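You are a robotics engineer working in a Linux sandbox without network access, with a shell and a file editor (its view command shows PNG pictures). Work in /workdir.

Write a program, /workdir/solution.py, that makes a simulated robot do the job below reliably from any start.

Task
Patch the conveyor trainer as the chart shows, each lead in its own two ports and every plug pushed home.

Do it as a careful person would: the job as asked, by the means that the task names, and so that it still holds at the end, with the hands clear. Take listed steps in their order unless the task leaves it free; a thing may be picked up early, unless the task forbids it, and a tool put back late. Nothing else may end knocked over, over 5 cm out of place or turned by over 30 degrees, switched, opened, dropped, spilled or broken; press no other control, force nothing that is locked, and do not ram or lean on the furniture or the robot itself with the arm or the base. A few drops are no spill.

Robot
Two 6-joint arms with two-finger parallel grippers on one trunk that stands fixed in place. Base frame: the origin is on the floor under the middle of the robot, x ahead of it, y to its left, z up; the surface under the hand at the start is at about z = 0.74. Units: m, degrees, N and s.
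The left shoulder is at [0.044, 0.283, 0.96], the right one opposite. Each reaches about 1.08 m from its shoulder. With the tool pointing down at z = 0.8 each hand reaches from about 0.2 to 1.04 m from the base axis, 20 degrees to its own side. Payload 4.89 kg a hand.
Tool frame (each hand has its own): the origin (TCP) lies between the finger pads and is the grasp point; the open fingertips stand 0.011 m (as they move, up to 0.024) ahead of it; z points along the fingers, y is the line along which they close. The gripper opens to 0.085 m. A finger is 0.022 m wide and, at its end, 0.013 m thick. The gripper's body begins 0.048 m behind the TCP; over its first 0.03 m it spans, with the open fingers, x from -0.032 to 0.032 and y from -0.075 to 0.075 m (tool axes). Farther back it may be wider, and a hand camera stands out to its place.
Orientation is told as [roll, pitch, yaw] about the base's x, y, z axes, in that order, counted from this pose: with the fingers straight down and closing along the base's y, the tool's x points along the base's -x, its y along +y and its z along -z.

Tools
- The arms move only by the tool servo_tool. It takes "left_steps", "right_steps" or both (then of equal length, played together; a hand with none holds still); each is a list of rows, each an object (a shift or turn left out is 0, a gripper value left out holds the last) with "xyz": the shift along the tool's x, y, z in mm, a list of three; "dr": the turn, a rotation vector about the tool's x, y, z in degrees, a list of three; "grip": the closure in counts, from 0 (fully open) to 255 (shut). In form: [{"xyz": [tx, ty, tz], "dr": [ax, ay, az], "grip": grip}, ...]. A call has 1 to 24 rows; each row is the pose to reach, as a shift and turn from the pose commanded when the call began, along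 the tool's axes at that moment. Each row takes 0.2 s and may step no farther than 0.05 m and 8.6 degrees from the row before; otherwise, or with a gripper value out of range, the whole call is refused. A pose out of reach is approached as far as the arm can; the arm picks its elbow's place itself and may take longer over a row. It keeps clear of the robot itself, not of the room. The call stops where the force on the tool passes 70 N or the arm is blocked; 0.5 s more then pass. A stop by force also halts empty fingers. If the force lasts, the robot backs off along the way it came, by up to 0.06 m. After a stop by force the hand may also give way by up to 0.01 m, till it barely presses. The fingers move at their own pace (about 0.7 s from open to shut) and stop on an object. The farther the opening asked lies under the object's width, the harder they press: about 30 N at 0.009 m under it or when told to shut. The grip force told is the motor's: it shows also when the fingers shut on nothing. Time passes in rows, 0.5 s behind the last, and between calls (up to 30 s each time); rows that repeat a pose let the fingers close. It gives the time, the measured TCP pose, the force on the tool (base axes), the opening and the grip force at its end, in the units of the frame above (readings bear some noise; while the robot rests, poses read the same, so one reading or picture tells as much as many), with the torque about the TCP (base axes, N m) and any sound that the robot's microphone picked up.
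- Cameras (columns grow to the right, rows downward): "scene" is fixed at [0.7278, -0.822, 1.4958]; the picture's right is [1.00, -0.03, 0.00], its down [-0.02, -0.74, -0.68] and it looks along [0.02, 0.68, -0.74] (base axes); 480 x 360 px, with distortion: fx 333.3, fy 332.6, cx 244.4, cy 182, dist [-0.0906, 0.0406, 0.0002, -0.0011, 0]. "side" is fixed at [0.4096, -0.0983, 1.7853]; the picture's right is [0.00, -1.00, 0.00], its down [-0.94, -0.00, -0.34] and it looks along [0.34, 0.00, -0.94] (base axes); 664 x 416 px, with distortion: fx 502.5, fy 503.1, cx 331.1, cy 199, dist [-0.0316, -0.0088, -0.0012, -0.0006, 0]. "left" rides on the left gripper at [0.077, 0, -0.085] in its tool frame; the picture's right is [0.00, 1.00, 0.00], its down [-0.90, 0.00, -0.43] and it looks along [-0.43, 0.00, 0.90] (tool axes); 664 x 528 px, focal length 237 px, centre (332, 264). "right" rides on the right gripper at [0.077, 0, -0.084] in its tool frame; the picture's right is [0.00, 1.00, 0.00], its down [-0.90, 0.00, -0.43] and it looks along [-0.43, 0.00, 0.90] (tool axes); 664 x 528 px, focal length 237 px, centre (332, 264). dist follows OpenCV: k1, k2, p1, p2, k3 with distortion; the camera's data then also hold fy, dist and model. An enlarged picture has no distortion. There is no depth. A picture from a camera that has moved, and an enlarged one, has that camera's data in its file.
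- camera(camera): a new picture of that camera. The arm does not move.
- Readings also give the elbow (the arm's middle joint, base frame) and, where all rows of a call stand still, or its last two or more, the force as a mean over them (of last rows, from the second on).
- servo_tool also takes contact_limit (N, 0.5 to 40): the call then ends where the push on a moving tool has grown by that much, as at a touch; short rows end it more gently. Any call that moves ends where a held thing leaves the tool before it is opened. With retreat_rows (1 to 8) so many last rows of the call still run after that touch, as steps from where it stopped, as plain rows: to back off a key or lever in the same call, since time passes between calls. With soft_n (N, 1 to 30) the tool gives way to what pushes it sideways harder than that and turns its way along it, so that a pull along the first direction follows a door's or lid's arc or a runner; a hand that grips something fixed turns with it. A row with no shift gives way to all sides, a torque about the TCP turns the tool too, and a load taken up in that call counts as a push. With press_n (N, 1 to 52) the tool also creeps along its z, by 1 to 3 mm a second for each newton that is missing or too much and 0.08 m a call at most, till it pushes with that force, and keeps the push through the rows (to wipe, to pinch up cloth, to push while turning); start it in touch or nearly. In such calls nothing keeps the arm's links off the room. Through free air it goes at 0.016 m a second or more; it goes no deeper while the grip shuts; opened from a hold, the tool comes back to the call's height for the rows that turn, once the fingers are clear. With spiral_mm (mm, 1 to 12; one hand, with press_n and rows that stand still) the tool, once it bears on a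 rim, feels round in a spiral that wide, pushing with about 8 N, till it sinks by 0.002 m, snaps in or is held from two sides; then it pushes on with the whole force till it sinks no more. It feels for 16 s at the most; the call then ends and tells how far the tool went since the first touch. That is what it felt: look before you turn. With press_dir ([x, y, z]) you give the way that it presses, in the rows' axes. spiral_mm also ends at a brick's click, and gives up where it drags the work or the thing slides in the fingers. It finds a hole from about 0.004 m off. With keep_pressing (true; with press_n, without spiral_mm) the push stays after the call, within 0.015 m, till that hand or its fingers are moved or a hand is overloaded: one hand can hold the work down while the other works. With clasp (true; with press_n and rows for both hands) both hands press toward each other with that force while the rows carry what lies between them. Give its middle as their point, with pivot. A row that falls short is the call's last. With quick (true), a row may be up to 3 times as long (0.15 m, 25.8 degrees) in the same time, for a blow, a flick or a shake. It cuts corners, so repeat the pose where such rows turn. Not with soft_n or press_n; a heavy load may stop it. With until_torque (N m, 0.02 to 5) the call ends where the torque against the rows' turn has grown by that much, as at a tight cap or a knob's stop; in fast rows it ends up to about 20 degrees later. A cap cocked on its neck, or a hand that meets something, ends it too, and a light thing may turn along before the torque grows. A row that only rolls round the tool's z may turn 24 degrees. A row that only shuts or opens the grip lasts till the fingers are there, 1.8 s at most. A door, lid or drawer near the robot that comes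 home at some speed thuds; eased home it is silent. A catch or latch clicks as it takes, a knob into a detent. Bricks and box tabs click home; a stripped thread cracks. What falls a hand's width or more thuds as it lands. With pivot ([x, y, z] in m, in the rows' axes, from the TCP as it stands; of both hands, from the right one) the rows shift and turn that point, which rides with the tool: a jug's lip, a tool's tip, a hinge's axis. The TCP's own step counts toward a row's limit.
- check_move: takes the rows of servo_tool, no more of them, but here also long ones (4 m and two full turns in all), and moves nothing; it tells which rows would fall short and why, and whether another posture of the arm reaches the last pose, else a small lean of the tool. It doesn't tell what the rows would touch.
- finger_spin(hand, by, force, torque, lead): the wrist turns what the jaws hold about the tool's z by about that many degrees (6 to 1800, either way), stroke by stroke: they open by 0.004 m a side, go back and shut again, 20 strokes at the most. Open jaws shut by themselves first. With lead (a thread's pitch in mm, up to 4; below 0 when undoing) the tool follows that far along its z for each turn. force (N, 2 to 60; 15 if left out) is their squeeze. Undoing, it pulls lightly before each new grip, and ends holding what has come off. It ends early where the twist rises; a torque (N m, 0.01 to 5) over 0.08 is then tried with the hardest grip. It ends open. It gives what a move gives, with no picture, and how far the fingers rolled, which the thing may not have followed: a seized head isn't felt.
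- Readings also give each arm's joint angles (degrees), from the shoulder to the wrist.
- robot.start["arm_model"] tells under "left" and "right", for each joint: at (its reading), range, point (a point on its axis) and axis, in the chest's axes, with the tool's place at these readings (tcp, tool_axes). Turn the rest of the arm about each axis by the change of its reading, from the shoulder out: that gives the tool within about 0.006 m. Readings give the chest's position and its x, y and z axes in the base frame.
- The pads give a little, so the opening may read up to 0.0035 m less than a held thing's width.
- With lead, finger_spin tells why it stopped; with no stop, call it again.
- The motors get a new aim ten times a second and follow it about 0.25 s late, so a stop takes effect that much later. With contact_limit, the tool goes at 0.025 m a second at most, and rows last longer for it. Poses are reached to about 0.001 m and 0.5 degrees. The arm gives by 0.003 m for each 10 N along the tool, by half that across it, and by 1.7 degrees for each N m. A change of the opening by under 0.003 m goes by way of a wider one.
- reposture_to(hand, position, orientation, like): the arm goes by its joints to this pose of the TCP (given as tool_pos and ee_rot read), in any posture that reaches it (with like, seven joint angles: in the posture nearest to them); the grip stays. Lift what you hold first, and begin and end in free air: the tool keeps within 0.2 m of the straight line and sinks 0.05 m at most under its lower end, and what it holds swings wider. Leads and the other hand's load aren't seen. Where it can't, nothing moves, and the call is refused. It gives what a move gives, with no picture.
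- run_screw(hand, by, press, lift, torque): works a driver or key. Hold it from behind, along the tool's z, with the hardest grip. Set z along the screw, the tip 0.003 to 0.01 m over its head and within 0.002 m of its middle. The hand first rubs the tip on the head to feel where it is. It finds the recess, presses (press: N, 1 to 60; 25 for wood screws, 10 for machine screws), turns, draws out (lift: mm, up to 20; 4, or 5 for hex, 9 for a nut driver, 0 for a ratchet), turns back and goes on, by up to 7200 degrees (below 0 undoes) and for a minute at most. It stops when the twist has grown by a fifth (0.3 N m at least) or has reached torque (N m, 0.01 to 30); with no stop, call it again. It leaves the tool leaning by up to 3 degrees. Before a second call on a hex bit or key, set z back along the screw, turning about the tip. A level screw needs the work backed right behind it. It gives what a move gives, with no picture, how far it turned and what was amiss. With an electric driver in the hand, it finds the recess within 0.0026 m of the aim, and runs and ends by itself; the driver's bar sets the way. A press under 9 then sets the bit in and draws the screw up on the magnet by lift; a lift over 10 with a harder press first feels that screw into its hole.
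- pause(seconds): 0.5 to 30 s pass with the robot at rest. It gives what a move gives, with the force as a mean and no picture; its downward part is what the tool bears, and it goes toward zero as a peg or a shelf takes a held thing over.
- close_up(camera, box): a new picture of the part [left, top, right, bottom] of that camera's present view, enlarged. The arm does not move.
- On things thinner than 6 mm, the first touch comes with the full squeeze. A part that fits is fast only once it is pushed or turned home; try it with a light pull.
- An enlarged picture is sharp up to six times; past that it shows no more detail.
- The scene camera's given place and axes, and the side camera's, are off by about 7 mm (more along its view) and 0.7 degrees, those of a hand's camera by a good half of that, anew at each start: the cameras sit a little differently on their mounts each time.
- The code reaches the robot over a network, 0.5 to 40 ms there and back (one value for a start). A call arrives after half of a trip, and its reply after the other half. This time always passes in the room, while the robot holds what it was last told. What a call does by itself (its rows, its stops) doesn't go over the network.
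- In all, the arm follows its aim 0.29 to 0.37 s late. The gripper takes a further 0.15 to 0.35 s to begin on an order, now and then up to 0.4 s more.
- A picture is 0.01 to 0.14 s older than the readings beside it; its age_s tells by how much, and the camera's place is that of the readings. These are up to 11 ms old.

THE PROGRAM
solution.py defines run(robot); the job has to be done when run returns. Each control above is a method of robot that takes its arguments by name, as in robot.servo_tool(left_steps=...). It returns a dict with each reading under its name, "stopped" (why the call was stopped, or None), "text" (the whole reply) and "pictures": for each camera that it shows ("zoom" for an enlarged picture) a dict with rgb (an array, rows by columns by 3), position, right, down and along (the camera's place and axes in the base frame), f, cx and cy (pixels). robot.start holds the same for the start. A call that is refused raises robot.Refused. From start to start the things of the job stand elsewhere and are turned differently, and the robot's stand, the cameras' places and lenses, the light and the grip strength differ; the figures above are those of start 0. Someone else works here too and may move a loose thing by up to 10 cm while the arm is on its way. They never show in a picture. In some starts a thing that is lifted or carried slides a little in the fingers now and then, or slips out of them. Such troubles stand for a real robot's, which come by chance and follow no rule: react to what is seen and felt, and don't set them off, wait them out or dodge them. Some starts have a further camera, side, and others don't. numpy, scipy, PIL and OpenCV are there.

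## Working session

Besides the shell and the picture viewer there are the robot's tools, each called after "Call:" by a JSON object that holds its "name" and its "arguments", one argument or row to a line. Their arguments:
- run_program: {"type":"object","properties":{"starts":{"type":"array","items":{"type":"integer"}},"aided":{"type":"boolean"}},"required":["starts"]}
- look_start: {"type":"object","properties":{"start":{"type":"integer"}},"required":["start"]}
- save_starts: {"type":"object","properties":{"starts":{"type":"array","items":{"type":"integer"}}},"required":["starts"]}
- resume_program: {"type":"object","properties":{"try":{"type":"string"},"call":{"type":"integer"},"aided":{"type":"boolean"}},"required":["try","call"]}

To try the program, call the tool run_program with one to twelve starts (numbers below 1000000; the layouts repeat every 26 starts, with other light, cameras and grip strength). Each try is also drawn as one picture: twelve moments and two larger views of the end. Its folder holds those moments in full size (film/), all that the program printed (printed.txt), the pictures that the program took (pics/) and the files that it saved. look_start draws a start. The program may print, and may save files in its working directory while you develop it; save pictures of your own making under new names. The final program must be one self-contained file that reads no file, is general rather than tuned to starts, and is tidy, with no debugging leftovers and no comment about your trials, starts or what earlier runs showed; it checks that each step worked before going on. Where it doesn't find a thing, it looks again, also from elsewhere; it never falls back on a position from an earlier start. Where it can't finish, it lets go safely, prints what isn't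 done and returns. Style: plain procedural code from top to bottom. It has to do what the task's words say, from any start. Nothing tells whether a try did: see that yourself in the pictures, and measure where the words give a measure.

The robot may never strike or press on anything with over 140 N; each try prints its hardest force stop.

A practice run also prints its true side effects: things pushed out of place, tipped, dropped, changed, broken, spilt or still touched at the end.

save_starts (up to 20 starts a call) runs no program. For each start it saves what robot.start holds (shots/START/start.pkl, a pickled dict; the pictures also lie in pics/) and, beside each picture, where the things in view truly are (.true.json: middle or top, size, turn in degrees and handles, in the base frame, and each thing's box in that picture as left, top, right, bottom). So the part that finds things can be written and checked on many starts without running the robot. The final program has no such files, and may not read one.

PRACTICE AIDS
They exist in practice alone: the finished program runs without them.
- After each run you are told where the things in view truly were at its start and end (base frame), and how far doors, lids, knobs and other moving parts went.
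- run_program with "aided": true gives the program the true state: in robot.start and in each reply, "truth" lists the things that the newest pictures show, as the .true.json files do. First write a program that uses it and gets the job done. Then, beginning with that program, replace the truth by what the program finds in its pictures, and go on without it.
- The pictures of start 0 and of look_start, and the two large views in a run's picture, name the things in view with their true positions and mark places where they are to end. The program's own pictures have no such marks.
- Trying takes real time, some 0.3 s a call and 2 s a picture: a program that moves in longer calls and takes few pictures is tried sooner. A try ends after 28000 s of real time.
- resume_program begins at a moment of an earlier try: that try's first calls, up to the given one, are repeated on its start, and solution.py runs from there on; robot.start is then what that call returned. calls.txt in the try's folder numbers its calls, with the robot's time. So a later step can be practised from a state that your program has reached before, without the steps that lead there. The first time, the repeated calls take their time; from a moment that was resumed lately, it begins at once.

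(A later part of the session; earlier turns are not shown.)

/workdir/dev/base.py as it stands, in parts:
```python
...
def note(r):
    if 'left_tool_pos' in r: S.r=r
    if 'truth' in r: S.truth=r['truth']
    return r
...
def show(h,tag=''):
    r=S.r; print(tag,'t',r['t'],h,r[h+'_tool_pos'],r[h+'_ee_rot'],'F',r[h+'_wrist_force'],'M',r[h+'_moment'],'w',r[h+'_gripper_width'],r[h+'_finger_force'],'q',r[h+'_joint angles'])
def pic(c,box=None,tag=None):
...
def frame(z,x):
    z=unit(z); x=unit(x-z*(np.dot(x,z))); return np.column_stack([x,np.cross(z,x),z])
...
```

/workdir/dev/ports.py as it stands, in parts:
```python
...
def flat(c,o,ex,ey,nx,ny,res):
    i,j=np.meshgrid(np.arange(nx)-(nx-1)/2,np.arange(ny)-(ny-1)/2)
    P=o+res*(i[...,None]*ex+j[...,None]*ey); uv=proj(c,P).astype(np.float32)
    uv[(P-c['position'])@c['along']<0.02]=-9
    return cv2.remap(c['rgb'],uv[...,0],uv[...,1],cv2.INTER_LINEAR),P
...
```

View /workdir/tmp/m.png

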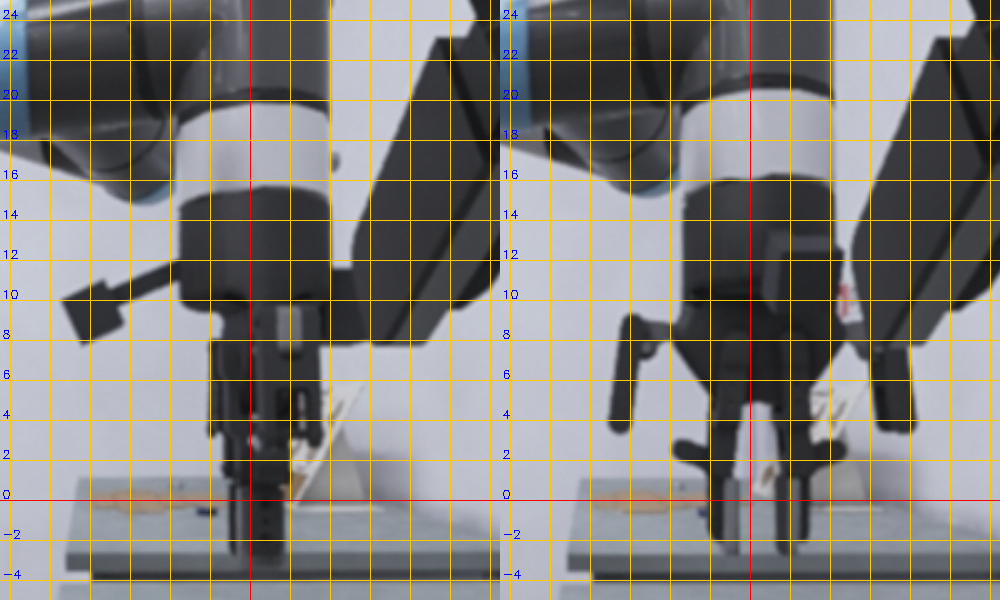

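```bash
cd /workdir/dev; cat > cols.py <<'E'
from ports import *
import json
tiles=[]
for s in range(32):
    d=pickle.load(open(f'../shots/{s}/start.pkl','rb'))
    for cn in('left','right'):
        c=d['pictures'][cn]; im,P=flat(c,np.array([0.72,c['position'][1],0.74]),np.array([0,-1.,0]),np.array([-1.,0,0]),200,80,0.002)
        v=im.reshape(-1,3); v=v[v.min(1)>70]; tab=np.median(v,0)
        o={}
        for t in json.load(open(f'../shots/{s}/pics/000_{cn}.true.json'))['things']:
            if 'plug' in t['name']:
                b=t['box']; px=c['rgb'][max(b[1]-4,0):b[3]+4,max(b[0]-4,0):b[2]+4].reshape(-1,3).astype(float)
                if len(px)<300: continue
                k=t['name'][0]; sc={'r':px[:,0]-px[:,1],'g':px[:,1]-px[:,0],'b':px[:,2]-px[:,0],'y':px[:,0]-px[:,2],'w':px.min(1)}[k]
                o[k]=np.median(px[np.argsort(-sc)[:50]],0).astype(int)
        if s%2==0 and cn=='left' or s%5==0: print(s,cn[0],tab.astype(int),' '.join(f'{k}{v}' for k,v in sorted(o.items())))
        if cn=='left': tiles.append(cv2.resize(c['rgb'][150:330,130:530],(420,189)))
cv2.imwrite('../tmp/m.png',np.vstack([np.hstack(tiles[i:i+4]) for i in range(0,24,4)])[...,::-1])
E
python3 cols.py
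```

```text
Traceback (most recent call last):
  File "/workdir/dev/cols.py", line 12, in <module>
    b=t['box']; px=c['rgb'][max(b[1]-4,0):b[3]+4,max(b[0]-4,0):b[2]+4].reshape(-1,3).astype(float)
      ~^^^^^^^
KeyError: 'box'
```

View /workdir/tmp/m.png

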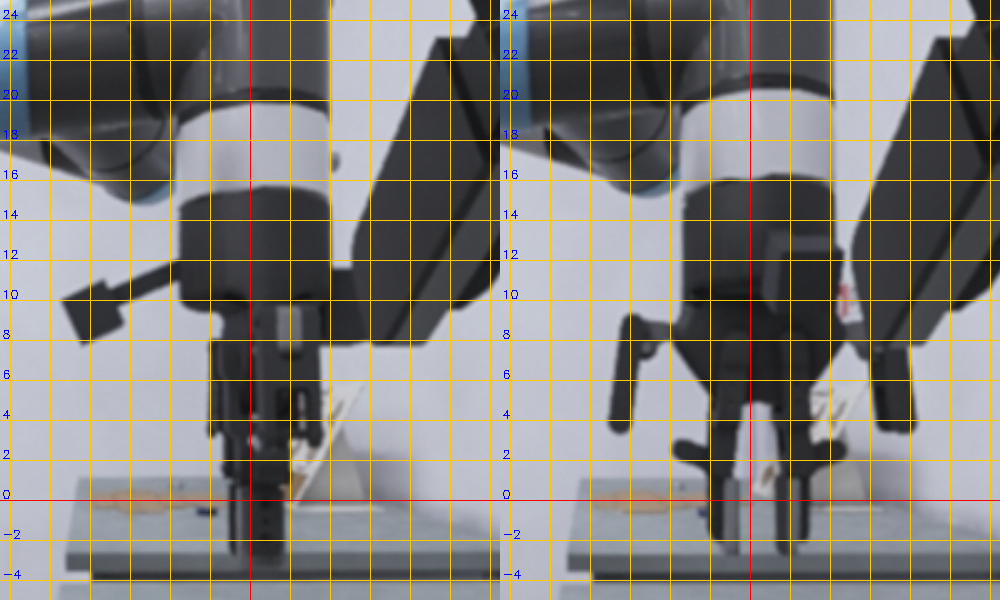

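```bash
cd /workdir/dev; sed -i "s/if 'plug' in t\['name'\]:/if 'plug' in t['name'] and 'box' in t:/" cols.py; python3 cols.py
```

```text
0 l [145 155 150] b[ 70 111 182] g[ 67 153 100] r[180  63  58] w[209 211 205] y[207 192  44]
0 r [165 179 182] b[ 79 129 213] g[ 72 167 114] r[205  79  76] w[220 226 228] y[219 210  47]
2 l [121 129 132] b[ 66 100 177] g[ 61 132  90] r[171  59  58] w[193 194 194] y[198 181  50]
4 l [148 158 160] b[ 76 113 197] g[ 70 160 107] r[200  67  65] w[233 235 233] y[227 209  55]
5 l [175 185 180] b[ 92 141 228] g[ 94 206 137] r[217  81  77] w[247 250 246] y[243 229  58]
5 r [171 183 184] b[ 85 137 220] g[ 81 189 126] r[206  77  75] w[227 233 233] y[227 218  57]
6 l [169 176 186] b[ 86 130 213] g[ 82 173 128] r[202  85  90] w[207 207 213] y[228 213  75]
8 l [165 172 171] b[ 81 130 218] g[ 78 173 117] r[212  75  72] w[239 239 239] y[229 211  52]
10 l [143 147 145] b[ 90 124 196] g[ 67 143  95] r[194  65  61] w[215 211 208] y[219 199  51]
10 r [156 161 167] b[ 84 132 225] g[ 74 163 112] r[211  77  75] w[232 233 236] y[231 211  55]
12 l [139 139 133] b[ 80 116 189] g[ 65 142  89] r[181  64  59] w[202 197 191] y[204 180  43]
14 l [128 137 135] b[ 61  97 171] g[ 59 139  90] r[160  56  53] w[200 204 199] y[199 183  40]
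15 l [151 158 155] b[ 69 110 194] g[ 69 147  98] r[198  69  65] w[237 236 235] y[231 208  53]
15 r [153 159 152] b[ 75 119 198] g[ 63 143  91] r[202  74  69] w[231 231 221] y[226 206  41]
16 l [131 132 127] b[ 68  99 167] g[ 64 124  81] r[174  65  61] w[192 186 178] y[200 175  43]
18 l [144 153 152] b[ 72 113 187] g[ 69 145  97] r[182  65  62] w[209 212 209] y[213 198  48]
20 l [159 157 154] b[ 78 109 181] g[ 67 131  87] r[206  69  64] w[223 212 207] y[228 201  49]
20 r [150 150 147] b[ 69 103 172] g[ 64 121  83] r[184  62  58] w[213 206 201] y[211 188  44]
22 l [117 122 118] b[ 53  85 151] g[ 49 116  74] r[150  49  45] w[176 175 172] y[176 157  36]
24 l [137 133 131] b[ 74 107 178] g[ 73 145  97] r[178  65  63] w[214 205 202] y[185 151  49]
25 l [118 127 130] b[ 64  96 170] g[ 67 137  97] r[160  57  54] w[199 203 201] y[194 175  50]
25 r [122 132 139] b[ 61  93 170] g[ 55 105  78] r[167  61  60] w[200 207 210] y[203 188  48]
26 l [151 157 154] b[ 88 125 195] g[ 78 148 102] r[190  75  72] w[217 218 209] y[224 201  66]
28 l [124 133 134] b[ 72 104 173] g[ 65 141  96] r[168  61  59] w[189 192 189] y[196 183  49]
30 l [151 160 158] b[ 67 107 187] g[ 69 162 106] r[196  67  63] w[228 231 227] y[229 212  56]
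30 r [156 146 137] b[ 72  99 162] g[ 66 140  86] r[201  63  56] w[228 207 195] y[221 182  34]
```

View /workdir/tmp/m.png

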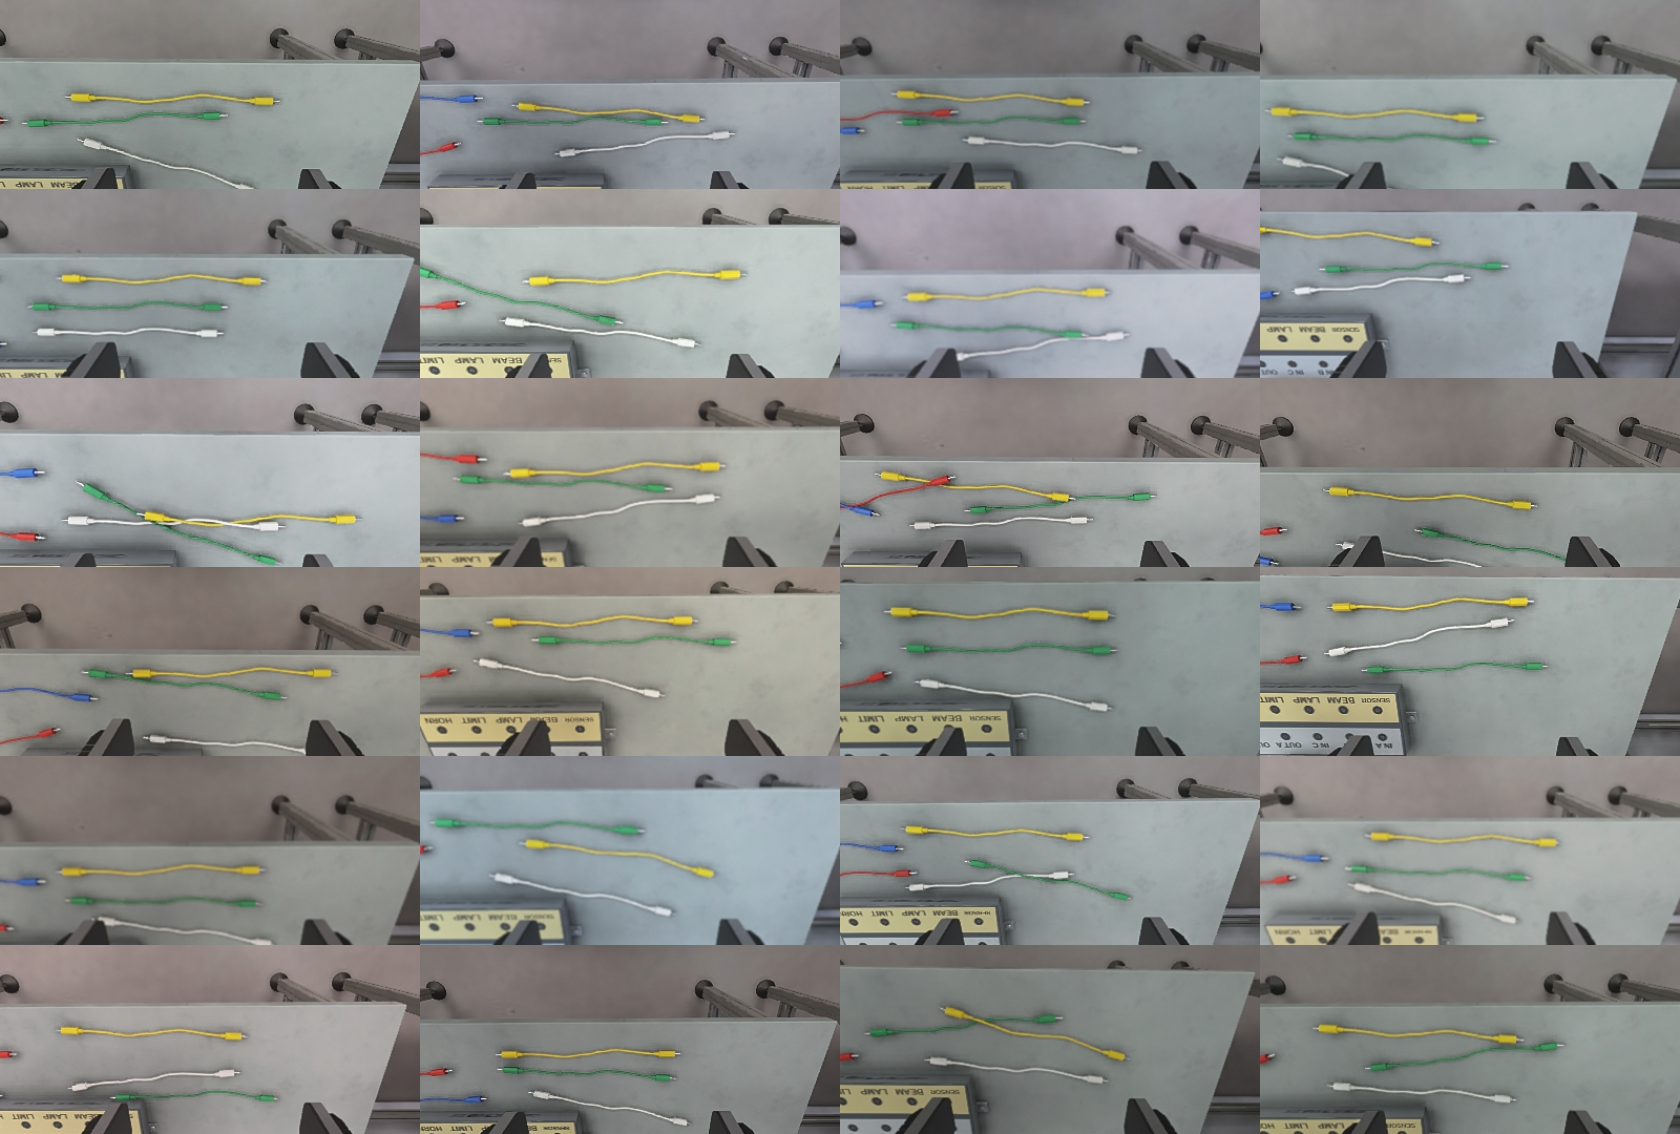

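```bash
cd /workdir; cat > dev/core.py <<'E'
"""Patch the conveyor trainer: plug each lead into the two ports that the chart gives it."""
from types import SimpleNamespace

import cv2
import numpy as np
from scipy.optimize import least_squares
from scipy.spatial.transform import Rotation

UP = np.array([0.0, 0.0, 1.0])
HANDS = ("left", "right")
SIDE = {"left": 1, "right": -1}
OTHER = {"left": "right", "right": "left"}

# The arm: base, links, wrist offsets, and the wrist's centre behind the TCP.
ARM_BASE = np.array([0.06, 0.42, 0.96])
UPPER_ARM, FOREARM, WRIST_SIDE, WRIST_LINK, WRIST_BACK = 0.425, 0.392, 0.134, 0.1, 0.242

# The hand, in tool axes: fingertips, camera, and balls (x, y, z, radius) that cover the rest.
TIP_AHEAD, PAD_HALF = 0.024, 0.011
CAMERA_PLACE = np.array([0.077, 0.0, -0.0845])
CAMERA_AXES = np.array([[0, 1, 0], [-0.9026, 0, -0.4305], [-0.4305, 0, 0.9026]]).T
HAND_BALLS = np.array([[x, s * y, z, r] for s in (1, -1) for x, y, z, r in (
    (0, 0.018, 0.013, 0.010), (0, 0.019, -0.006, 0.012), (0, 0.034, -0.025, 0.014),
    (0, 0.066, -0.044, 0.013), (0, 0.063, -0.065, 0.014), (0, 0.055, -0.085, 0.015),
    (0, 0.015, -0.045, 0.021), (0, 0.012, -0.078, 0.031))]
    + [[0, 0, -0.125, 0.042], [0, 0, -0.17, 0.042], [0, 0, -0.242, 0.065],
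       [0.055, 0, -0.107, 0.010], [0.08, 0, -0.094, 0.018]])
OPEN, NARROW, SHUT = 0, 178, 255

# A plug, from its front face: the pin ahead of it, the body and the cable's sleeve behind it.
PIN, BODY, SLEEVE, RADIUS, CABLE = 0.014, 0.028, 0.009, 0.006, 0.25

# The trainer, in its own axes (x to its back, y to its left, z from its top): front row first.
PORTS = np.array([[(row - 0.5) * 0.062, (2 - i) * 0.064, 0] for row in (0, 1) for i in range(5)])
PORT_RADIUS, BOX_HEIGHT = 0.009, 0.0364
BOX_BLOCKS = np.array([[[-0.074, -0.168, -0.1], [0.074, 0.168, 0]],
                       [[0.074, -0.076, -0.1], [0.108, 0.076, 0.035]]])

S = SimpleNamespace()


class Setback(Exception):
    """A step did not work; the hands are cleared and the scene is looked at anew."""


# ---------------------------------------------------------------- geometry

def unit(v):
    return v / np.linalg.norm(v, axis=-1, keepdims=True)


def turn(rotvec):
    return Rotation.from_rotvec(rotvec).as_matrix()


def heading(azimuth):
    return np.array([np.cos(np.radians(azimuth)), np.sin(np.radians(azimuth)), 0.0])


def azimuth_of(v):
    return np.degrees(np.arctan2(v[1], v[0])) % 360


def attitude(azimuth, lean):
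    """Tool axes with the camera toward azimuth and the wrist leaning that way by lean degrees."""
    out, c, s = heading(azimuth), np.cos(np.radians(lean)), np.sin(np.radians(lean))
    return np.column_stack([c * out - s * UP, [out[1], -out[0], 0], -s * out - c * UP])


def slack(hand, pose):
    """How much farther the arm could stretch at this pose; below 0 where it can't take it."""
    place, azimuth, lean = pose
    x, _, z = attitude(azimuth, lean).T
    wrist = place - WRIST_BACK * z - ARM_BASE * [1, SIDE[hand], 1]
    bearing = np.arctan2(wrist[1], wrist[0]) + SIDE[hand] * np.arcsin(WRIST_SIDE / np.hypot(*wrist[:2]))
    across = np.array([-np.sin(bearing), np.cos(bearing), 0])
    link = unit(np.cross(z, across))
    if abs(z @ across) > 0.92 or x @ link > 0.96:
        return -1.0
    span = wrist - WRIST_LINK * link + SIDE[hand] * WRIST_SIDE * across
    return UPPER_ARM + FOREARM - 0.004 - np.linalg.norm(span)


def between(a, b, step=0.04, twist=7.0):
    """Poses (place, azimuth, lean) in even steps from a to b."""
    angle = np.hypot(b[1] - a[1], b[2] - a[2])
    n = int(np.ceil(max(np.linalg.norm(b[0] - a[0]) / step, angle / twist, 1)))
    return [tuple(u + (v - u) * i / n for u, v in zip(a, b)) for i in range(1, n + 1)]


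def shifted(pose, by):
    return pose[0] + by, pose[1], pose[2]


def to_box(points):
    return (points - S.box) @ S.box_axes


def port_place(port):
    return S.box + S.box_axes @ PORTS[port]


def floor_under(points):
    """The height of what lies under these points: the trainer or the table."""
    local = to_box(points)[..., :2]
    over = np.all((local > BOX_BLOCKS[0, 0, :2]) & (local < BOX_BLOCKS[0, 1, :2]), axis=-1)
    return np.where(over, S.box[2], S.table)


# ---------------------------------------------------------------- moving

def tool(hand):
    angles = Rotation.from_euler("xyz", S.reading[hand + "_ee_rot"], degrees=True).as_matrix()
    return np.array(S.reading[hand + "_tool_pos"]), angles * [-1, 1, -1]


def where(hand):
    place, axes = tool(hand)
    azimuth = (azimuth_of(axes[:, 1]) + 90) % 360
    return place, azimuth, np.degrees(np.arctan2(-axes[:, 2] @ heading(azimuth), -axes[2, 2]))


def servo(hand, rows, **options):
    S.reading = S.robot.servo_tool(**{hand + "_steps": rows}, **options)
    return S.reading


def move(hand, *goals, step=0.04, grip=None, **options):
    """Go through the goals. Returns why the arm stopped early, or None."""
    poses = []
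    for a, b in zip((where(hand),) + goals, goals):
        poses += between(a, b, step)
    for first in range(0, len(poses), 24):
        place, axes = tool(hand)
        rows = [{"xyz": (1000 * axes.T @ (p - place)).tolist(),
                 "dr": Rotation.from_matrix(axes.T @ attitude(a, t)).as_rotvec(degrees=True).tolist()}
                for p, a, t in poses[first:first + 24]]
        if grip is not None:
            rows[0]["grip"] = grip
        if servo(hand, rows, **options)["stopped"]:
            return S.reading["stopped"]
    return None


def travel(hand, *goals, **options):
    """A move that has to arrive."""
    stopped = move(hand, *goals, **options)
    if stopped or np.linalg.norm(where(hand)[0] - goals[-1][0]) > 0.012:
        raise Setback(f"the {hand} hand did not arrive ({stopped})")


def set_grip(hand, grip):
    return servo(hand, [{"grip": grip}])[hand + "_gripper_width"]


def rest_pose(hand):
    return np.array([0.6, SIDE[hand] * 0.52, 1.04]), 180.0, 0.0


def park(hand):
    if np.linalg.norm(where(hand)[0] - rest_pose(hand)[0]) > 0.02:
        move(hand, rest_pose(hand), grip=OPEN)


def viewing_pose(target, azimuth, lean, distance, above=17):
    """The pose from which the camera has the target that many degrees above its axis, clear of the fingers."""
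    ray = CAMERA_AXES @ [0, -np.sin(np.radians(above)), np.cos(np.radians(above))]
    return target - attitude(azimuth, lean) @ (CAMERA_PLACE + distance * ray), azimuth, lean


# ---------------------------------------------------------------- pictures

def place_camera(view, mount=None):
    mount = S.mount[view.hand] if mount is None else mount
    view.eye = view.place + view.axes @ (CAMERA_PLACE + mount[:3])
    view.frame = view.axes @ CAMERA_AXES @ turn(mount[3:])
    return view


def project(view, points):
    local = (points - view.eye) @ view.frame
    return view.centre + view.f * local[..., :2] / np.maximum(local[..., 2:], 1e-3)


def on_level(view, pixels, z):
    rays = np.concatenate([(pixels - view.centre) / view.f, np.ones_like(pixels[..., :1])], -1) @ view.frame.T
    return view.eye + rays * ((z - view.eye[2]) / np.minimum(rays[..., 2:], -1e-3))


def look(hand, target=None, width=0.1):
    """A picture from a hand: whole, or enlarged to about that width round the target."""
    place, axes = tool(hand)
    view = place_camera(SimpleNamespace(hand=hand, place=place, axes=axes, tints={}, **S.lens[hand]))
    if target is None:
        picture = S.robot.camera(camera=hand)["pictures"][hand]
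    else:
        size = np.minimum(max(view.f * width / np.linalg.norm(target - view.eye), 88), view.size)
        corner = np.clip(project(view, target) - size / 2, 0, view.size - size)
        box = [int(v) for v in (*corner, *(corner + size))]
        picture = S.robot.close_up(camera=hand, box=box)["pictures"]["zoom"]
    view.rgb, view.f = picture["rgb"].astype(np.float32), picture["f"]
    view.centre, view.size = np.array([picture["cx"], picture["cy"]]), np.array(view.rgb.shape[1::-1])
    return view


def sample(image, pixels):
    pixels = np.clip(pixels, -9, 9999).astype(np.float32)
    return cv2.remap(image, pixels[..., 0], pixels[..., 1], cv2.INTER_LINEAR, borderMode=cv2.BORDER_REPLICATE)


def in_picture(view, pixels, margin=2):
    return np.all((pixels > margin) & (pixels < view.size - margin), axis=-1)


def grid(middle, down, right, rows, columns, pitch):
    i, j = np.mgrid[:rows, :columns]
    return middle + pitch * ((i - (rows - 1) / 2)[..., None] * down + (j - (columns - 1) / 2)[..., None] * right)


# ---------------------------------------------------------------- the trainer

def dark_discs(view, z):
    """Places on the level z where the picture shows a dark disc of a port's size."""
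    points = grid(np.array([0.85, view.eye[1], z]), heading(180), heading(270), 400, 640, 0.00125)
    grey = sample(view.rgb.mean(2), project(view, points))
    r = 0.00125 * np.hypot(*np.mgrid[-10:11, -10:11])
    disc = np.clip((r - PORT_RADIUS) / 0.00125 + 0.5, 0, 1).astype(np.float32)
    match = cv2.matchTemplate(grey, disc, cv2.TM_CCOEFF_NORMED, mask=(r < 0.0126).astype(np.float32))
    match = np.nan_to_num(match, nan=0, posinf=0, neginf=0)
    peaks = (match == cv2.dilate(match, np.ones((15, 15)))) & (match > 0.6) & (match < 1)
    return points[10:-10, 10:-10][peaks]


def find_lattice(discs):
    """The trainer's middle and axes that lay most ports on these discs, and how well."""
    best = (0, None, None)
    for yaw in np.radians(np.arange(-45, 46, 1.5)) if len(discs) else ():
        ports = PORTS @ turn(yaw * UP).T
        middles = (discs[:, None] - ports).reshape(-1, 3)
        gaps = np.linalg.norm((middles[:, None] + ports)[:, :, None] - discs, axis=-1).min(2)
        scores = np.clip(1.2 - gaps / 0.015, 0, 1).sum(1)
        if scores.max() > best[0]:
            best = (scores.max(), middles[scores.argmax()], turn(yaw * UP))
    return best


def port_pixel(view, place):
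    """The pixel of a port's middle, from a circle fitted to its rim; None where the rim doesn't show."""
    spokes = np.array([heading(a) for a in range(0, 360, 8)])
    radii = np.arange(0.005, 0.0125, 0.000125)
    for _ in range(2):
        pixels = project(view, place + spokes[:, None] * radii[:, None])
        if not in_picture(view, pixels).all():
            return None
        rise = np.diff(cv2.GaussianBlur(sample(view.rgb.mean(2), pixels), (13, 1), 2.5), axis=1)
        rim = 1000 * spokes[:, :2] * radii[rise.argmax(1), None]
        fit = least_squares(lambda v: np.linalg.norm(rim - v[:2], axis=1) - v[2], [0, 0, 1000 * PORT_RADIUS],
                            loss="cauchy", f_scale=0.3)
        place = place + np.append(fit.x[:2], 0) / 1000
    good = np.mean(np.abs(fit.fun) < 0.5) > 0.8 and abs(fit.x[2] / 1000 - PORT_RADIUS) < 0.001
    return project(view, place) if good else None


def sight_ports(view):
    """Note in the view which ports it shows, and where."""
    view.ports = {}
    discs = dark_discs(view, S.box[2])
    expected = S.box + PORTS @ S.box_axes.T
    gaps = discs[None] - expected[:, None]
    for port, gap in enumerate(gaps if len(discs) else ()):
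        nearest = np.linalg.norm(gap, axis=1).argmin()
        pixel = port_pixel(view, discs[nearest]) if np.linalg.norm(gap[nearest]) < 0.025 else None
        if pixel is not None:
            view.ports[port] = pixel
    return len(view.ports)


def adjust(views):
    """Fit the trainer's place and both cameras' mounts to the ports seen. Returns the misfit in pixels."""
    def misfit(v):
        ports = v[:3] + PORTS @ turn(v[3] * UP).T
        parts = [[(v[2] - S.table - BOX_HEIGHT) / 0.0015], v[4:16] / np.tile([0.005] * 3 + [0.012] * 3, 2)]
        pixels = []
        for view, noise in zip(views, v[16:].reshape(-1, 6)):
            moved = SimpleNamespace(**vars(view))
            moved.place, moved.axes = view.place + noise[:3], turn(noise[3:]) @ view.axes
            place_camera(moved, v[4:10] if view.hand == "left" else v[10:16])
            pixels.append((project(moved, ports[list(view.ports)]) - list(view.ports.values())).ravel() / 0.3)
            parts.append(noise / ([0.0005] * 3 + [0.0013] * 3))
        return np.concatenate(pixels + parts)

    guess = np.zeros(16 + 6 * len(views))
    guess[:4] = *S.box, np.radians((azimuth_of(S.box_axes[:, 0]) + 180) % 360 - 180)
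    fit = least_squares(misfit, least_squares(misfit, guess).x, loss="soft_l1", f_scale=2)
    S.box, S.box_axes = fit.x[:3], turn(fit.x[3] * UP)
    S.mount = {"left": fit.x[4:10], "right": fit.x[10:16]}
    return 0.3 * np.median(np.abs(fit.fun[:2 * sum(len(view.ports) for view in views)]))


def lookout(hand, shift=(0, 0)):
    return np.array([0.70 + shift[0], SIDE[hand] * (0.22 + shift[1]), 1.0]), 180.0, 12.0


def find_trainer():
    """Find the trainer, then view it from several sides to learn its place and how the cameras sit."""
    for hand, shift in [(h, s) for s in ((0, -0.17), (-0.05, 0), (0.03, -0.3)) for h in HANDS]:
        park(OTHER[hand])
        move(hand, lookout(hand, shift))
        score, middle, axes = find_lattice(dark_discs(look(hand), S.table + BOX_HEIGHT))
        if score > 8.3:
            S.box, S.box_axes = middle, axes
            break
    else:
        raise Setback("the trainer is not to be seen")
    views = []
    for hand in (hand, OTHER[hand]):
        park(OTHER[hand])
        home = azimuth_of(ARM_BASE * [1, SIDE[hand], 1] - S.box)
        for swing, lean in ((0, 12), (-50, 28), (0, 40), (50, 28)):
            poses = [viewing_pose(S.box, home + k * swing, lean + more, 0.26)
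                     for more in (0, 6, 12) for k in (1, 0.7, 0.4)]
            for pose in [p for p in poses if slack(hand, p) > 0.002][:1]:
                move(hand, pose)
                view = look(hand, S.box, 0.46)
                if sight_ports(view) >= 5:
                    views.append(view)
        if sum(view.hand == hand for view in views) < 3:
            raise Setback(f"the {hand} camera sees too little of the trainer")
    if adjust(views) > 0.5:
        raise Setback("the views of the trainer disagree")
    S.table = S.box[2] - BOX_HEIGHT
    for hand in HANDS:
        view = place_camera(next(v for v in views if v.hand == hand))
        pixels = project(view, grid(S.box - S.box_axes @ [0.11, 0, BOX_HEIGHT], *S.box_axes.T[:2], 10, 60, 0.005))
        grey = np.median(sample(view.rgb, pixels)[in_picture(view, pixels)], axis=0)
        S.balance[hand] = (grey.mean() / grey * [0.97, 1.02, 1.01]).astype(np.float32)


# ---------------------------------------------------------------- the plugs

def outline_table():
    """Points of a plug's outline: behind the face, sideways, toward the rim, and their outward normals."""
    rows = []
    for s in (1, -1):
        rows += [(t, s, 0, s, 0) for t in np.linspace(0.0015, BODY - 0.003, 8)]
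        rows += [(0, s * k, np.sqrt(1 - k * k), 0, 1) for k in (0.42, 0.52, 0.62, 0.72)]
        rows += [(BODY, s * 0.85, -0.5, 0, -1)]
        rows += [(BODY + t, s * k, 0, s, 0) for t, k in ((0.004, 0.6), (0.007, 0.53), (0.012, 0.33), (0.015, 0.33))]
    return np.array(rows)


OUTLINE = outline_table()


def tint(view, colour, blur=0.0):
    """A map of how much each pixel has of a lead's colour, about 1 more on the lead than beside it."""
    if (colour, 0.0) not in view.tints:
        r, g, b = np.moveaxis(view.rgb * S.balance[view.hand], 2, 0)
        light = (r + g + b + 60) / 3
        if colour == "white":
            value = np.log(np.minimum(np.minimum(r, g), b) + 20) / 0.3
        else:
            lead, start, full = {"red": (r - np.maximum(g, b), 0.1, 0.8),
                                 "green": (np.minimum(g - r, 1.6 * (g - b)), 0.1, 0.5),
                                 "blue": (b - np.maximum(r, g), 0.1, 0.45),
                                 "yellow": (np.minimum(r, g) - b, 0.3, 0.75)}[colour]
            value = np.clip((lead / light - start) / (full - start), 0, 1)
        view.tints[colour, 0.0] = value.astype(np.float32)
    if (colour, blur) not in view.tints:
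        view.tints[colour, blur] = cv2.GaussianBlur(view.tints[colour, 0.0], (0, 0), blur)
    return view.tints[colour, blur]


def outline(view, faces, axes, radius=RADIUS * 1.04):
    """The outline's points and normals in space for plugs with these front faces and pin directions."""
    sight = unit(faces - BODY / 2 * axes - view.eye)
    side = unit(np.cross(axes, sight))
    ahead, rim = np.cross(sight, side), np.cross(side, axes)
    rim = rim * np.sign(np.sum(rim * ahead, -1, keepdims=True))
    behind, sideways, rimward, side_out, ahead_out = OUTLINE.T[..., None]
    points = faces[:, None] - behind * axes[:, None] + radius * (sideways * side[:, None] + rimward * rim[:, None])
    return points, side_out * side[:, None] + ahead_out * ahead[:, None]


def plug_match(view, colour, faces, axes, reach, **shape):
    """For each pose, how well the picture has the colour just inside a plug's outline and not just outside."""
    points, normals = outline(view, faces, axes, **shape)
    blur = round(0.6 * reach * view.f / np.linalg.norm(faces.mean(0) - view.eye)) or 0.5
    image = tint(view, colour, float(blur))
    inner, outer = project(view, points - reach * normals), project(view, points + reach * normals)
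    step = np.tanh(1.5 * (sample(image, inner) - sample(image, outer)))
    return np.mean(step * in_picture(view, outer), axis=1)


def climb(score, start, spread, reaches, count=240):
    """Cross-entropy search for the parameters with the best score, from coarse outlines to fine ones."""
    mean, cover = np.array(start, float), np.diag(np.square(spread))
    for reach in reaches:
        for _ in range(5):
            tries = S.random.multivariate_normal(mean, cover, count)
            best = tries[np.argsort(-score(tries, reach))[:count // 10]]
            cover = 0.3 * cover + 0.7 * (best - mean).T @ (best - mean) / len(best)
            mean = best.mean(0)
    return mean, float(score(mean[None], reaches[-1])[0])


def fit_plug(views, colour, plug, place_spread, angle_spread, reaches=(0.003, 0.0015, 0.0007)):
    """The pose near plug's that fits the views best. Its score is that of the worst view."""
    one = unit(np.cross(plug.axis, UP if abs(plug.axis[2]) < 0.9 else heading(0)))
    two = np.cross(one, plug.axis)

    def poses(v):
        axes = unit(plug.axis + v[:, 3:4] * one + v[:, 4:5] * two)
        return plug.face + BODY / 2 * (axes - plug.axis) + v[:, :3], axes

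    def score(v, reach):
        faces, axes = poses(v)
        sunk = np.maximum(S.table + 0.004 - (faces - BODY / 2 * axes)[:, 2], 0)
        return np.mean([plug_match(view, colour, faces, axes, reach) for view in views], axis=0) - 50 * sunk

    spread = np.append(np.ones(3) * place_spread, np.ones(2) * angle_spread)
    faces, axes = poses(climb(score, np.zeros(5), spread, reaches)[0][None])
    worst = min(plug_match(view, colour, faces, axes, max(reaches[-1], 0.001))[0] for view in views)
    return SimpleNamespace(face=faces[0], axis=axes[0], score=worst)


def middle(plug):
    return plug.face - BODY / 2 * plug.axis


def spot_plugs(view, colour):
    """Rough poses of the plugs of a colour that lie loose in a wide view, best first."""
    size = view.f * RADIUS / (view.eye[2] - S.table)
    blobs = tint(view, colour, round(0.6 * size, 1)) - tint(view, colour, round(2 * size, 1))
    rows, columns = np.nonzero((blobs == cv2.dilate(blobs, np.ones((5, 5)))) & (blobs > 0.15))
    pixels = np.column_stack([columns, rows]).astype(float)
    high = on_level(view, pixels, S.box[2] + RADIUS)
    seeds = np.where(floor_under(high)[:, None] > S.table, high, on_level(view, pixels, S.table + RADIUS))
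    local = to_box(seeds)
    seeds = seeds[(local[:, 0] > -0.36) & (local[:, 0] < 0.13) & (np.abs(local[:, 1]) < 0.75)]
    if not len(seeds):
        return []
    axes = np.array([heading(a) for a in range(0, 360, 15) for _ in range(3)])
    ahead = np.tile([0.007, 0.014, 0.021], 24)[:, None]
    faces = seeds[:, None] + ahead * axes
    scores = np.array([plug_match(view, colour, f, axes, 0.003) for f in faces])
    found = []
    for i in np.argsort(-scores.max(1))[:12]:
        plug = SimpleNamespace(face=faces[i, scores[i].argmax()], axis=axes[scores[i].argmax()])
        if scores[i].max() > 0.25 and all(np.linalg.norm(middle(plug) - middle(p)) > 0.012 for p in found):
            found.append(fit_plug([view], colour, plug, [0.003, 0.003, 0.001], [0.15, 0.05], (0.0025, 0.0015)))
    return sorted(found, key=lambda plug: -plug.score)


def measure_plug(hand, colour, plug):
    """The pose of a loose plug from two enlarged views."""
    target, views = middle(plug), []
    home = azimuth_of(ARM_BASE * [1, SIDE[hand], 1] - target)
    poses = [viewing_pose(target, home + swing, lean, 0.3, above)
             for swing, lean, above in [(s, t, 20) for s in (-70, -40, 0, 40, 70) for t in (-12, 5, 22)]]
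    poses = [pose for pose in poses if slack(hand, pose) > 0.002]
    sights = [unit(np.cross(plug.axis, p + attitude(a, t) @ CAMERA_PLACE - target)) for p, a, t in poses]
    pairs = [(np.linalg.norm(np.cross(sights[i], sights[j])) - abs(poses[i][1] - poses[j][1]) / 1500, i, j)
             for i in range(len(poses)) for j in range(i)]
    if not pairs:
        raise Setback(f"the {colour} plug is out of sight")
    for i in sorted(max(pairs)[1:], key=lambda i: abs(poses[i][1] - where(hand)[1])):
        travel(hand, poses[i], grip=OPEN)
        views.append(look(hand, target, 0.13))
    plug = fit_plug(views, colour, plug, 0.006, 0.25, (0.005, 0.003, 0.0015, 0.0007))
    plug.views = views
    return plug


def held_plug(hand, colour, guess):
    """The pose of the plug between the pads, in tool axes, from the hand's own camera."""
    place, axes = tool(hand)
    view = look(hand, place + axes @ (guess.face - 0.012 * guess.axis), 0.075)
    angle = np.arctan2(guess.axis[0], guess.axis[2])

    def poses(v):
        pins = np.column_stack([np.sin(angle + v[:, 3]), 0 * v[:, 3], np.cos(angle + v[:, 3])])
        return guess.face + BODY / 2 * (pins - guess.axis) + v[:, :3], pins

    def score(v, reach):
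        faces, pins = poses(v)
        return plug_match(view, colour, place + faces @ axes.T, pins @ axes.T, reach, radius=RADIUS)

    best, score = climb(score, np.zeros(4), [0.002, 0.001, 0.002, 0.06], (0.0015, 0.0007, 0.0003))
    faces, pins = poses(best[None])
    return SimpleNamespace(face=faces[0], axis=pins[0], score=score, view=view)


# ---------------------------------------------------------------- planning

def loop_points(a, b):
    """Where a cable stands between two ports."""
    a, b = port_place(a), port_place(b)
    rise = np.sqrt(CABLE ** 2 - np.linalg.norm(b - a) ** 2) / 2.2
    t = np.linspace(0, np.pi, 17)[:, None]
    return a + (b - a) * (1 - np.cos(t)) / 2 + UP * (BODY + SLEEVE + rise * np.sin(t))


def clearance(pose):
    """The hand's least distance from solid things, and how deep it stands among the patched cables."""
    centres, radii = pose[0] + HAND_BALLS[:, :3] @ attitude(*pose[1:]).T, HAND_BALLS[:, 3]
    local, hard, soft = to_box(centres), [], 0.0
    for low, high in BOX_BLOCKS:
        hard.append(np.linalg.norm(local - np.clip(local, low, high), axis=1) - radii)
    hard.append(np.where(HAND_BALLS[:, 2] < 0, centres[:, 2] - radii - S.table, 1))
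    for port in S.seated:
        stem = np.clip(local, PORTS[port], PORTS[port] + UP * (BODY + SLEEVE))
        hard.append(np.linalg.norm(local - stem, axis=1) - radii - RADIUS)
    for ports in S.chart.values():
        if all(port in S.seated for port in ports):
            gaps = np.linalg.norm(centres[:, None] - loop_points(*ports), axis=2) - radii[:, None]
            soft += np.maximum(0.015 - gaps.min(0), 0).sum()
    return np.min(hard), soft


def grasp_pose(plug, angle, azimuth=None):
    """The pose that takes a plug by the fingertips, the tool's z at that angle to its pin."""
    azimuth = azimuth_of(plug.axis) if azimuth is None else azimuth
    lean = angle - 90 + np.degrees(np.arctan2(-plug.axis[2], plug.axis @ heading(azimuth)))
    axes = attitude(azimuth, lean)
    across = unit(np.cross(axes[:, 1], plug.axis))
    corner = plug.face - (0.0045 + 2 * PAD_HALF * np.sin(np.radians(angle))) * plug.axis - 0.009 * across
    tips = corner + np.outer([0, 2 * PAD_HALF], axes[:, 0])
    corner = corner + across * max(floor_under(middle(plug)) - tips[:, 2].min(), 0) / max(across[2], 0.5)
    return corner - axes @ [-PAD_HALF, 0, TIP_AHEAD], azimuth, lean


def in_tool(plug, place, axes):
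    return SimpleNamespace(face=(plug.face - place) @ axes * [1, 0, 1], axis=unit(plug.axis @ axes * [1, 0, 1]))


def upright_pose(held, tip, azimuth):
    """The pose that stands the held plug upright with its pin's tip at that place."""
    lean = np.degrees(np.arctan2(held.axis[0], held.axis[2]))
    return tip - attitude(azimuth, lean) @ (held.face + PIN * held.axis), azimuth, lean


def plan_insertion(hand, held, port):
    """The cost and azimuth of the best way to lean the hand at a port."""
    options = [(np.inf, None)]
    for azimuth in np.arange(95.0, 266.0, 10):
        home = upright_pose(held, port_place(port) - PIN * UP, azimuth)
        room = min(slack(hand, home), slack(hand, shifted(home, 0.07 * UP)))
        if room > 0:
            hard, soft = clearance(home)
            if hard > 0.002:
                options.append((3 * soft + 10 * max(0.025 - room, 0) + abs(azimuth - 180 + 25 * SIDE[hand]) / 400, azimuth))
    return min(options, key=lambda option: option[0])


def plan_grasp(plug, port):
    """The best hand and grasp angle to bring a plug to a port, with its cost; None where there is none."""
    options = []
    for hand in HANDS:
        for angle in (35, 40, 45, 50, 55, 60):
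            pose = grasp_pose(plug, angle)
            room = min(slack(hand, pose), slack(hand, shifted(pose, 0.1 * UP)))
            hard, soft = clearance(pose)
            if room > 0 and hard > 0.003:
                cost, azimuth = plan_insertion(hand, in_tool(plug, pose[0], attitude(*pose[1:])), port)
                cost += 3 * soft + 10 * max(0.025 - room, 0) + abs(angle - (40 if port >= 5 else 50)) / 100
                if azimuth is not None:
                    options.append(SimpleNamespace(cost=cost, hand=hand, angle=angle, plug=plug, port=port))
    return min(options, key=lambda option: option.cost, default=None)


# ---------------------------------------------------------------- handling

def pick(hand, colour, plug, angle):
    """Take a loose plug. Returns its pose in tool axes."""
    pose = grasp_pose(plug, angle)
    high = np.array([*pose[0][:2], max(pose[0][2] + 0.1, S.table + 0.22)])
    travel(hand, (high, *pose[1:]), shifted(pose, 0.035 * UP), grip=NARROW)
    views = plug.views + [look(hand, middle(plug), 0.09)]
    plug = fit_plug(views, colour, plug, 0.001, 0.03, (0.0015, 0.0007))
    if plug.score < 0.3:
        raise Setback(f"the {colour} plug is no longer where it was")
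    pose = grasp_pose(plug, angle)
    travel(hand, shifted(pose, 0.012 * UP), step=0.015)
    move(hand, pose, step=0.006, contact_limit=4)
    short = where(hand)[0][2] - pose[0][2]
    if short > 0.0035:
        raise Setback(f"the fingers met something {1000 * short:.0f} mm above the {colour} plug")
    held = in_tool(plug, *tool(hand))
    width = set_grip(hand, SHUT)
    if not 0.0105 < width < 0.0135:
        raise Setback(f"the fingers closed to {1000 * width:.1f} mm on the {colour} plug")
    return held


def carry(hand, colour, held, port):
    """Bring the held plug upright over its port. Returns its pose in tool axes and the hand's azimuth."""
    azimuth = plan_insertion(hand, held, port)[1]
    if azimuth is None:
        raise Setback("the port can't be reached with this grasp")
    start, target = where(hand), port_place(port)
    lifted = shifted(start, 0.05 * UP)
    front = target - S.box_axes[:, 0] * (to_box(target)[0] + 0.11)
    travel(hand, lifted, upright_pose(held, front + 0.05 * UP, azimuth), upright_pose(held, target + 0.05 * UP, azimuth),
           upright_pose(held, target + 0.015 * UP, azimuth), step=0.02)
    return held_plug(hand, colour, held), azimuth


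def press(hand, force, **options):
    down = (tool(hand)[1].T @ -UP).tolist()
    return servo(hand, [{"xyz": [0, 0, 0]}] * 4, press_n=force, press_dir=down, **options)


def pin_depth(hand, held):
    place, axes = tool(hand)
    return S.box[2] - (place + axes @ (held.face + PIN * held.axis))[2]


def insert(hand, colour, held, port, azimuth):
    target = port_place(port)
    travel(hand, upright_pose(held, target + 0.006 * UP, azimuth), step=0.006)
    travel(hand, upright_pose(held, target + 0.002 * UP, azimuth), step=0.006)
    press(hand, 16, spiral_mm=4)
    if pin_depth(hand, held) < PIN - 0.003:
        raise Setback(f"the {colour} plug did not go in")
    S.seated[port] = colour
    set_grip(hand, NARROW)
    pose = where(hand)
    back = shifted(pose, -0.05 * attitude(*pose[1:])[:, 2])
    travel(hand, back, shifted(back, 0.06 * heading(azimuth) + 0.12 * UP), step=0.02)


def patch_end(colour):
    free = [port for port in S.chart[colour] if port not in S.seated]
    port, rough = max(free), []
    for hand in HANDS:
        move(hand, lookout(hand), grip=OPEN)
        for plug in spot_plugs(look(hand), colour):
            if plug.score > 0.4 and all(np.linalg.norm(middle(plug) - middle(p)) > 0.025 for p in rough):
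                rough.append(plug)
    rough = sorted(rough, key=lambda plug: -plug.score)[:len(free)]
    plans = [plan for plan in (plan_grasp(plug, port) for plug in rough) if plan]
    if not plans:
        raise Setback(f"no {colour} plug can be taken")
    plan = min(plans, key=lambda plan: plan.cost - abs(to_box(plan.plug.face)[1]))
    park(OTHER[plan.hand])
    plug = measure_plug(plan.hand, colour, plan.plug)
    hand, plan = plan.hand, plan_grasp(plug, port)
    if plug.score < 0.4 or plan is None:
        raise Setback(f"the {colour} plug can't be taken")
    if plan.hand != hand:
        park(hand)
    held = pick(plan.hand, colour, plug, plan.angle)
    held, azimuth = carry(plan.hand, colour, held, port)
    insert(plan.hand, colour, held, port, azimuth)


def run(robot):
    S.robot, S.reading, S.table, S.seated = robot, robot.start, 0.74, {}
    S.random = np.random.default_rng(0)
    S.mount = {hand: np.zeros(6) for hand in HANDS}
    S.balance = {hand: np.ones(3, np.float32) for hand in HANDS}
    S.lens = {hand: dict(f=p["f"], centre=np.array([p["cx"], p["cy"]]), size=np.array(p["rgb"].shape[1::-1]))
              for hand, p in robot.start["pictures"].items() if hand in HANDS}
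    S.chart = {"white": (4, 8), "green": (3, 7), "red": (2, 9), "yellow": (0, 6), "blue": (1, 5)}
    find_trainer()
    for colour in S.chart:
        for _ in range(2):
            try:
                patch_end(colour)
            except Setback as why:
                print("setback:", why)
                for hand in HANDS:
                    set_grip(hand, NARROW)
                    move(hand, shifted(where(hand), UP * max(0.98 - where(hand)[0][2], 0)))
                break
    for hand in HANDS:
        park(hand)
E
cat > dev/hooks.py <<'E'


# ================= development hooks
import pickle as _pk, time as _time, os as _os
np.set_printoptions(precision=4, suppress=True, linewidth=220)
_D = SimpleNamespace(views=[], truth=None, n=0, ev=[])
class _Rob:
    def __init__(s, r): s._r = r; s.start = r.start; s.Refused = r.Refused
    def __getattr__(s, k):
        f = getattr(s._r, k)
        def g(**kw):
            r = f(**kw); _D.n += 1
            if 'truth' in r: _D.truth = r['truth']
            if k in ('servo_tool', 'pause'):
                ex = [l for l in r['text'].split('\n') if not l.startswith(('left_', 'right_', 'chest', 't:', 'left joints', 'right joints'))]
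                if ex: print(f'   [{_D.n} t={r["t"]}]', [e[:110] for e in ex])
            return r
        return g
def _fmt(p): return f"c={(p.face - 0.0115 * p.axis).round(4)} az={azimuth_of(p.axis):.0f} tilt={np.degrees(np.arccos(np.clip(-p.axis[2],-1,1))):.1f} s={getattr(p, 'score', 0):.2f}"
def _true(colour, p):
    T = [t for t in (_D.truth or []) if t['name'] == colour + ' plug']
    if not T: return ''
    c = p.face - 0.0115 * p.axis; t = min(T, key=lambda t: np.linalg.norm(c - t['centre']))
    return f" | err {(1000 * (c - t['centre'])).round(1)} true tilt {t['tilt']}"
def _wrap(name, after=None, before=None):
    f = globals()[name]
    def g(*a, **k):
        if before: before(*a, **k)
        r = f(*a, **k)
        if after: after(r, *a, **k)
        return r
    globals()[name] = g
def _look(v, *a, **k):
    v.n = _D.n; v.truth = _D.truth; v.idx = len(_D.views)
    d = dict(vars(v)); d['rgb'] = cv2.imencode('.png', v.rgb.astype(np.uint8))[1]; d['tints'] = {}
    d['state'] = {k: (dict(x) if isinstance(x, dict) else x) for k, x in vars(S).items() if k not in ('robot', 'reading', 'random')}
    _D.views.append(d)
_wrap('look', _look)
_wrap('adjust', lambda r, v: print('adjust', round(r, 3), [len(x.ports) for x in v], S.box, round(azimuth_of(S.box_axes[:, 0]), 2), {h: (1000 * m).round(1) for h, m in S.mount.items()}))
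_wrap('spot_plugs', lambda r, v, c: [print(f'  spot v{v.idx}', v.hand, c, _fmt(p), _true(c, p)) for p in r[:3] if p.score > 0.3 and _VERB])
_wrap('measure_plug', lambda r, h, c, *a: print(f'  measure v{r.views[0].idx}', h, c, _fmt(r), _true(c, r)))
def _held(r, h, c, g):
    p, R = tool(h); w = SimpleNamespace(face=p + R @ r.face, axis=R @ r.axis, score=r.score)
    ang = lambda q: np.degrees(np.arctan2(q.axis[0], q.axis[2]))
    _D.ev.append(('held', r.view.idx, c, g.face, g.axis))
    print(f'  held v{r.view.idx}', c, _fmt(w), _true(c, w), f'| face {(1000 * r.face).round(1)} ang {ang(r):.1f} guess {(1000 * g.face).round(1)} {ang(g):.1f}')
_wrap('held_plug', _held)
_wrap('pick', lambda r, h, c, p, a, *x: print('  picked', h, c, 'angle', a, 'at', where(h), 'w', S.reading[h + '_gripper_width'], 'F', S.reading[h + '_wrist_force']))
_wrap('insert', None, lambda h, c, held, port, az, *a: print('  insert', h, c, 'port', port, 'az', az, 'call', _D.n))
_wrap('pin_depth', lambda r, *a: print('  depth', round(1000 * r, 1)))
_wrap('patch_end', None, lambda c, *a: print('==', c, 'call', _D.n, 't', S.reading['t']))
_VERB = True
_run = run
def run(robot):
    t0 = _time.time()
    try: _run(_Rob(robot))
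    finally:
        _pk.dump((_D.views, _D.ev), open('log.pkl', 'wb')); print('seated', S.seated, 'real', round(_time.time() - t0), 'cpu', round(_time.process_time()))
E
cat > dev/build.sh <<'E'
cat /workdir/dev/core.py /workdir/dev/hooks.py > /workdir/solution.py; python3 -m py_compile /workdir/solution.py
E
sh dev/build.sh; cd dev; python3 - <<'E'
import core,kin,numpy as np
rng=np.random.default_rng(0); bad=0
for i in range(300):
    h=core.HANDS[i%2]; p=np.array([rng.uniform(.6,.95),rng.uniform(-.4,.4),rng.uniform(.78,1.0)]); az=rng.uniform(70,290); t=rng.uniform(-50,55)
    s=core.slack(h,(p,az,t)); q=kin.ik(h,p,core.attitude(az,t),kin.ARM[h]['at'],100)
    if (s>0)!=(q is not None): print(h,p,round(az),round(t),round(s,4),None if q is None else np.degrees(q).round())
E
```

```text
left [ 0.8488 -0.0317  0.8916] 244 -40 -0.0038 [11. 78.  4. 70. 51. 71.]
left [ 0.7336 -0.1396  0.9987] 242 1 -0.0031 [31. 67.  6. 73. 91. 93.]
right [0.6446 0.1809 0.8416] 112 41 -0.0024 [ 46.  79.   8.  68. 126. 121.]
right [0.8784 0.0708 0.8087] 88 -16 -0.0009 [ 19.  80.  11.  96.  75. 111.]
```

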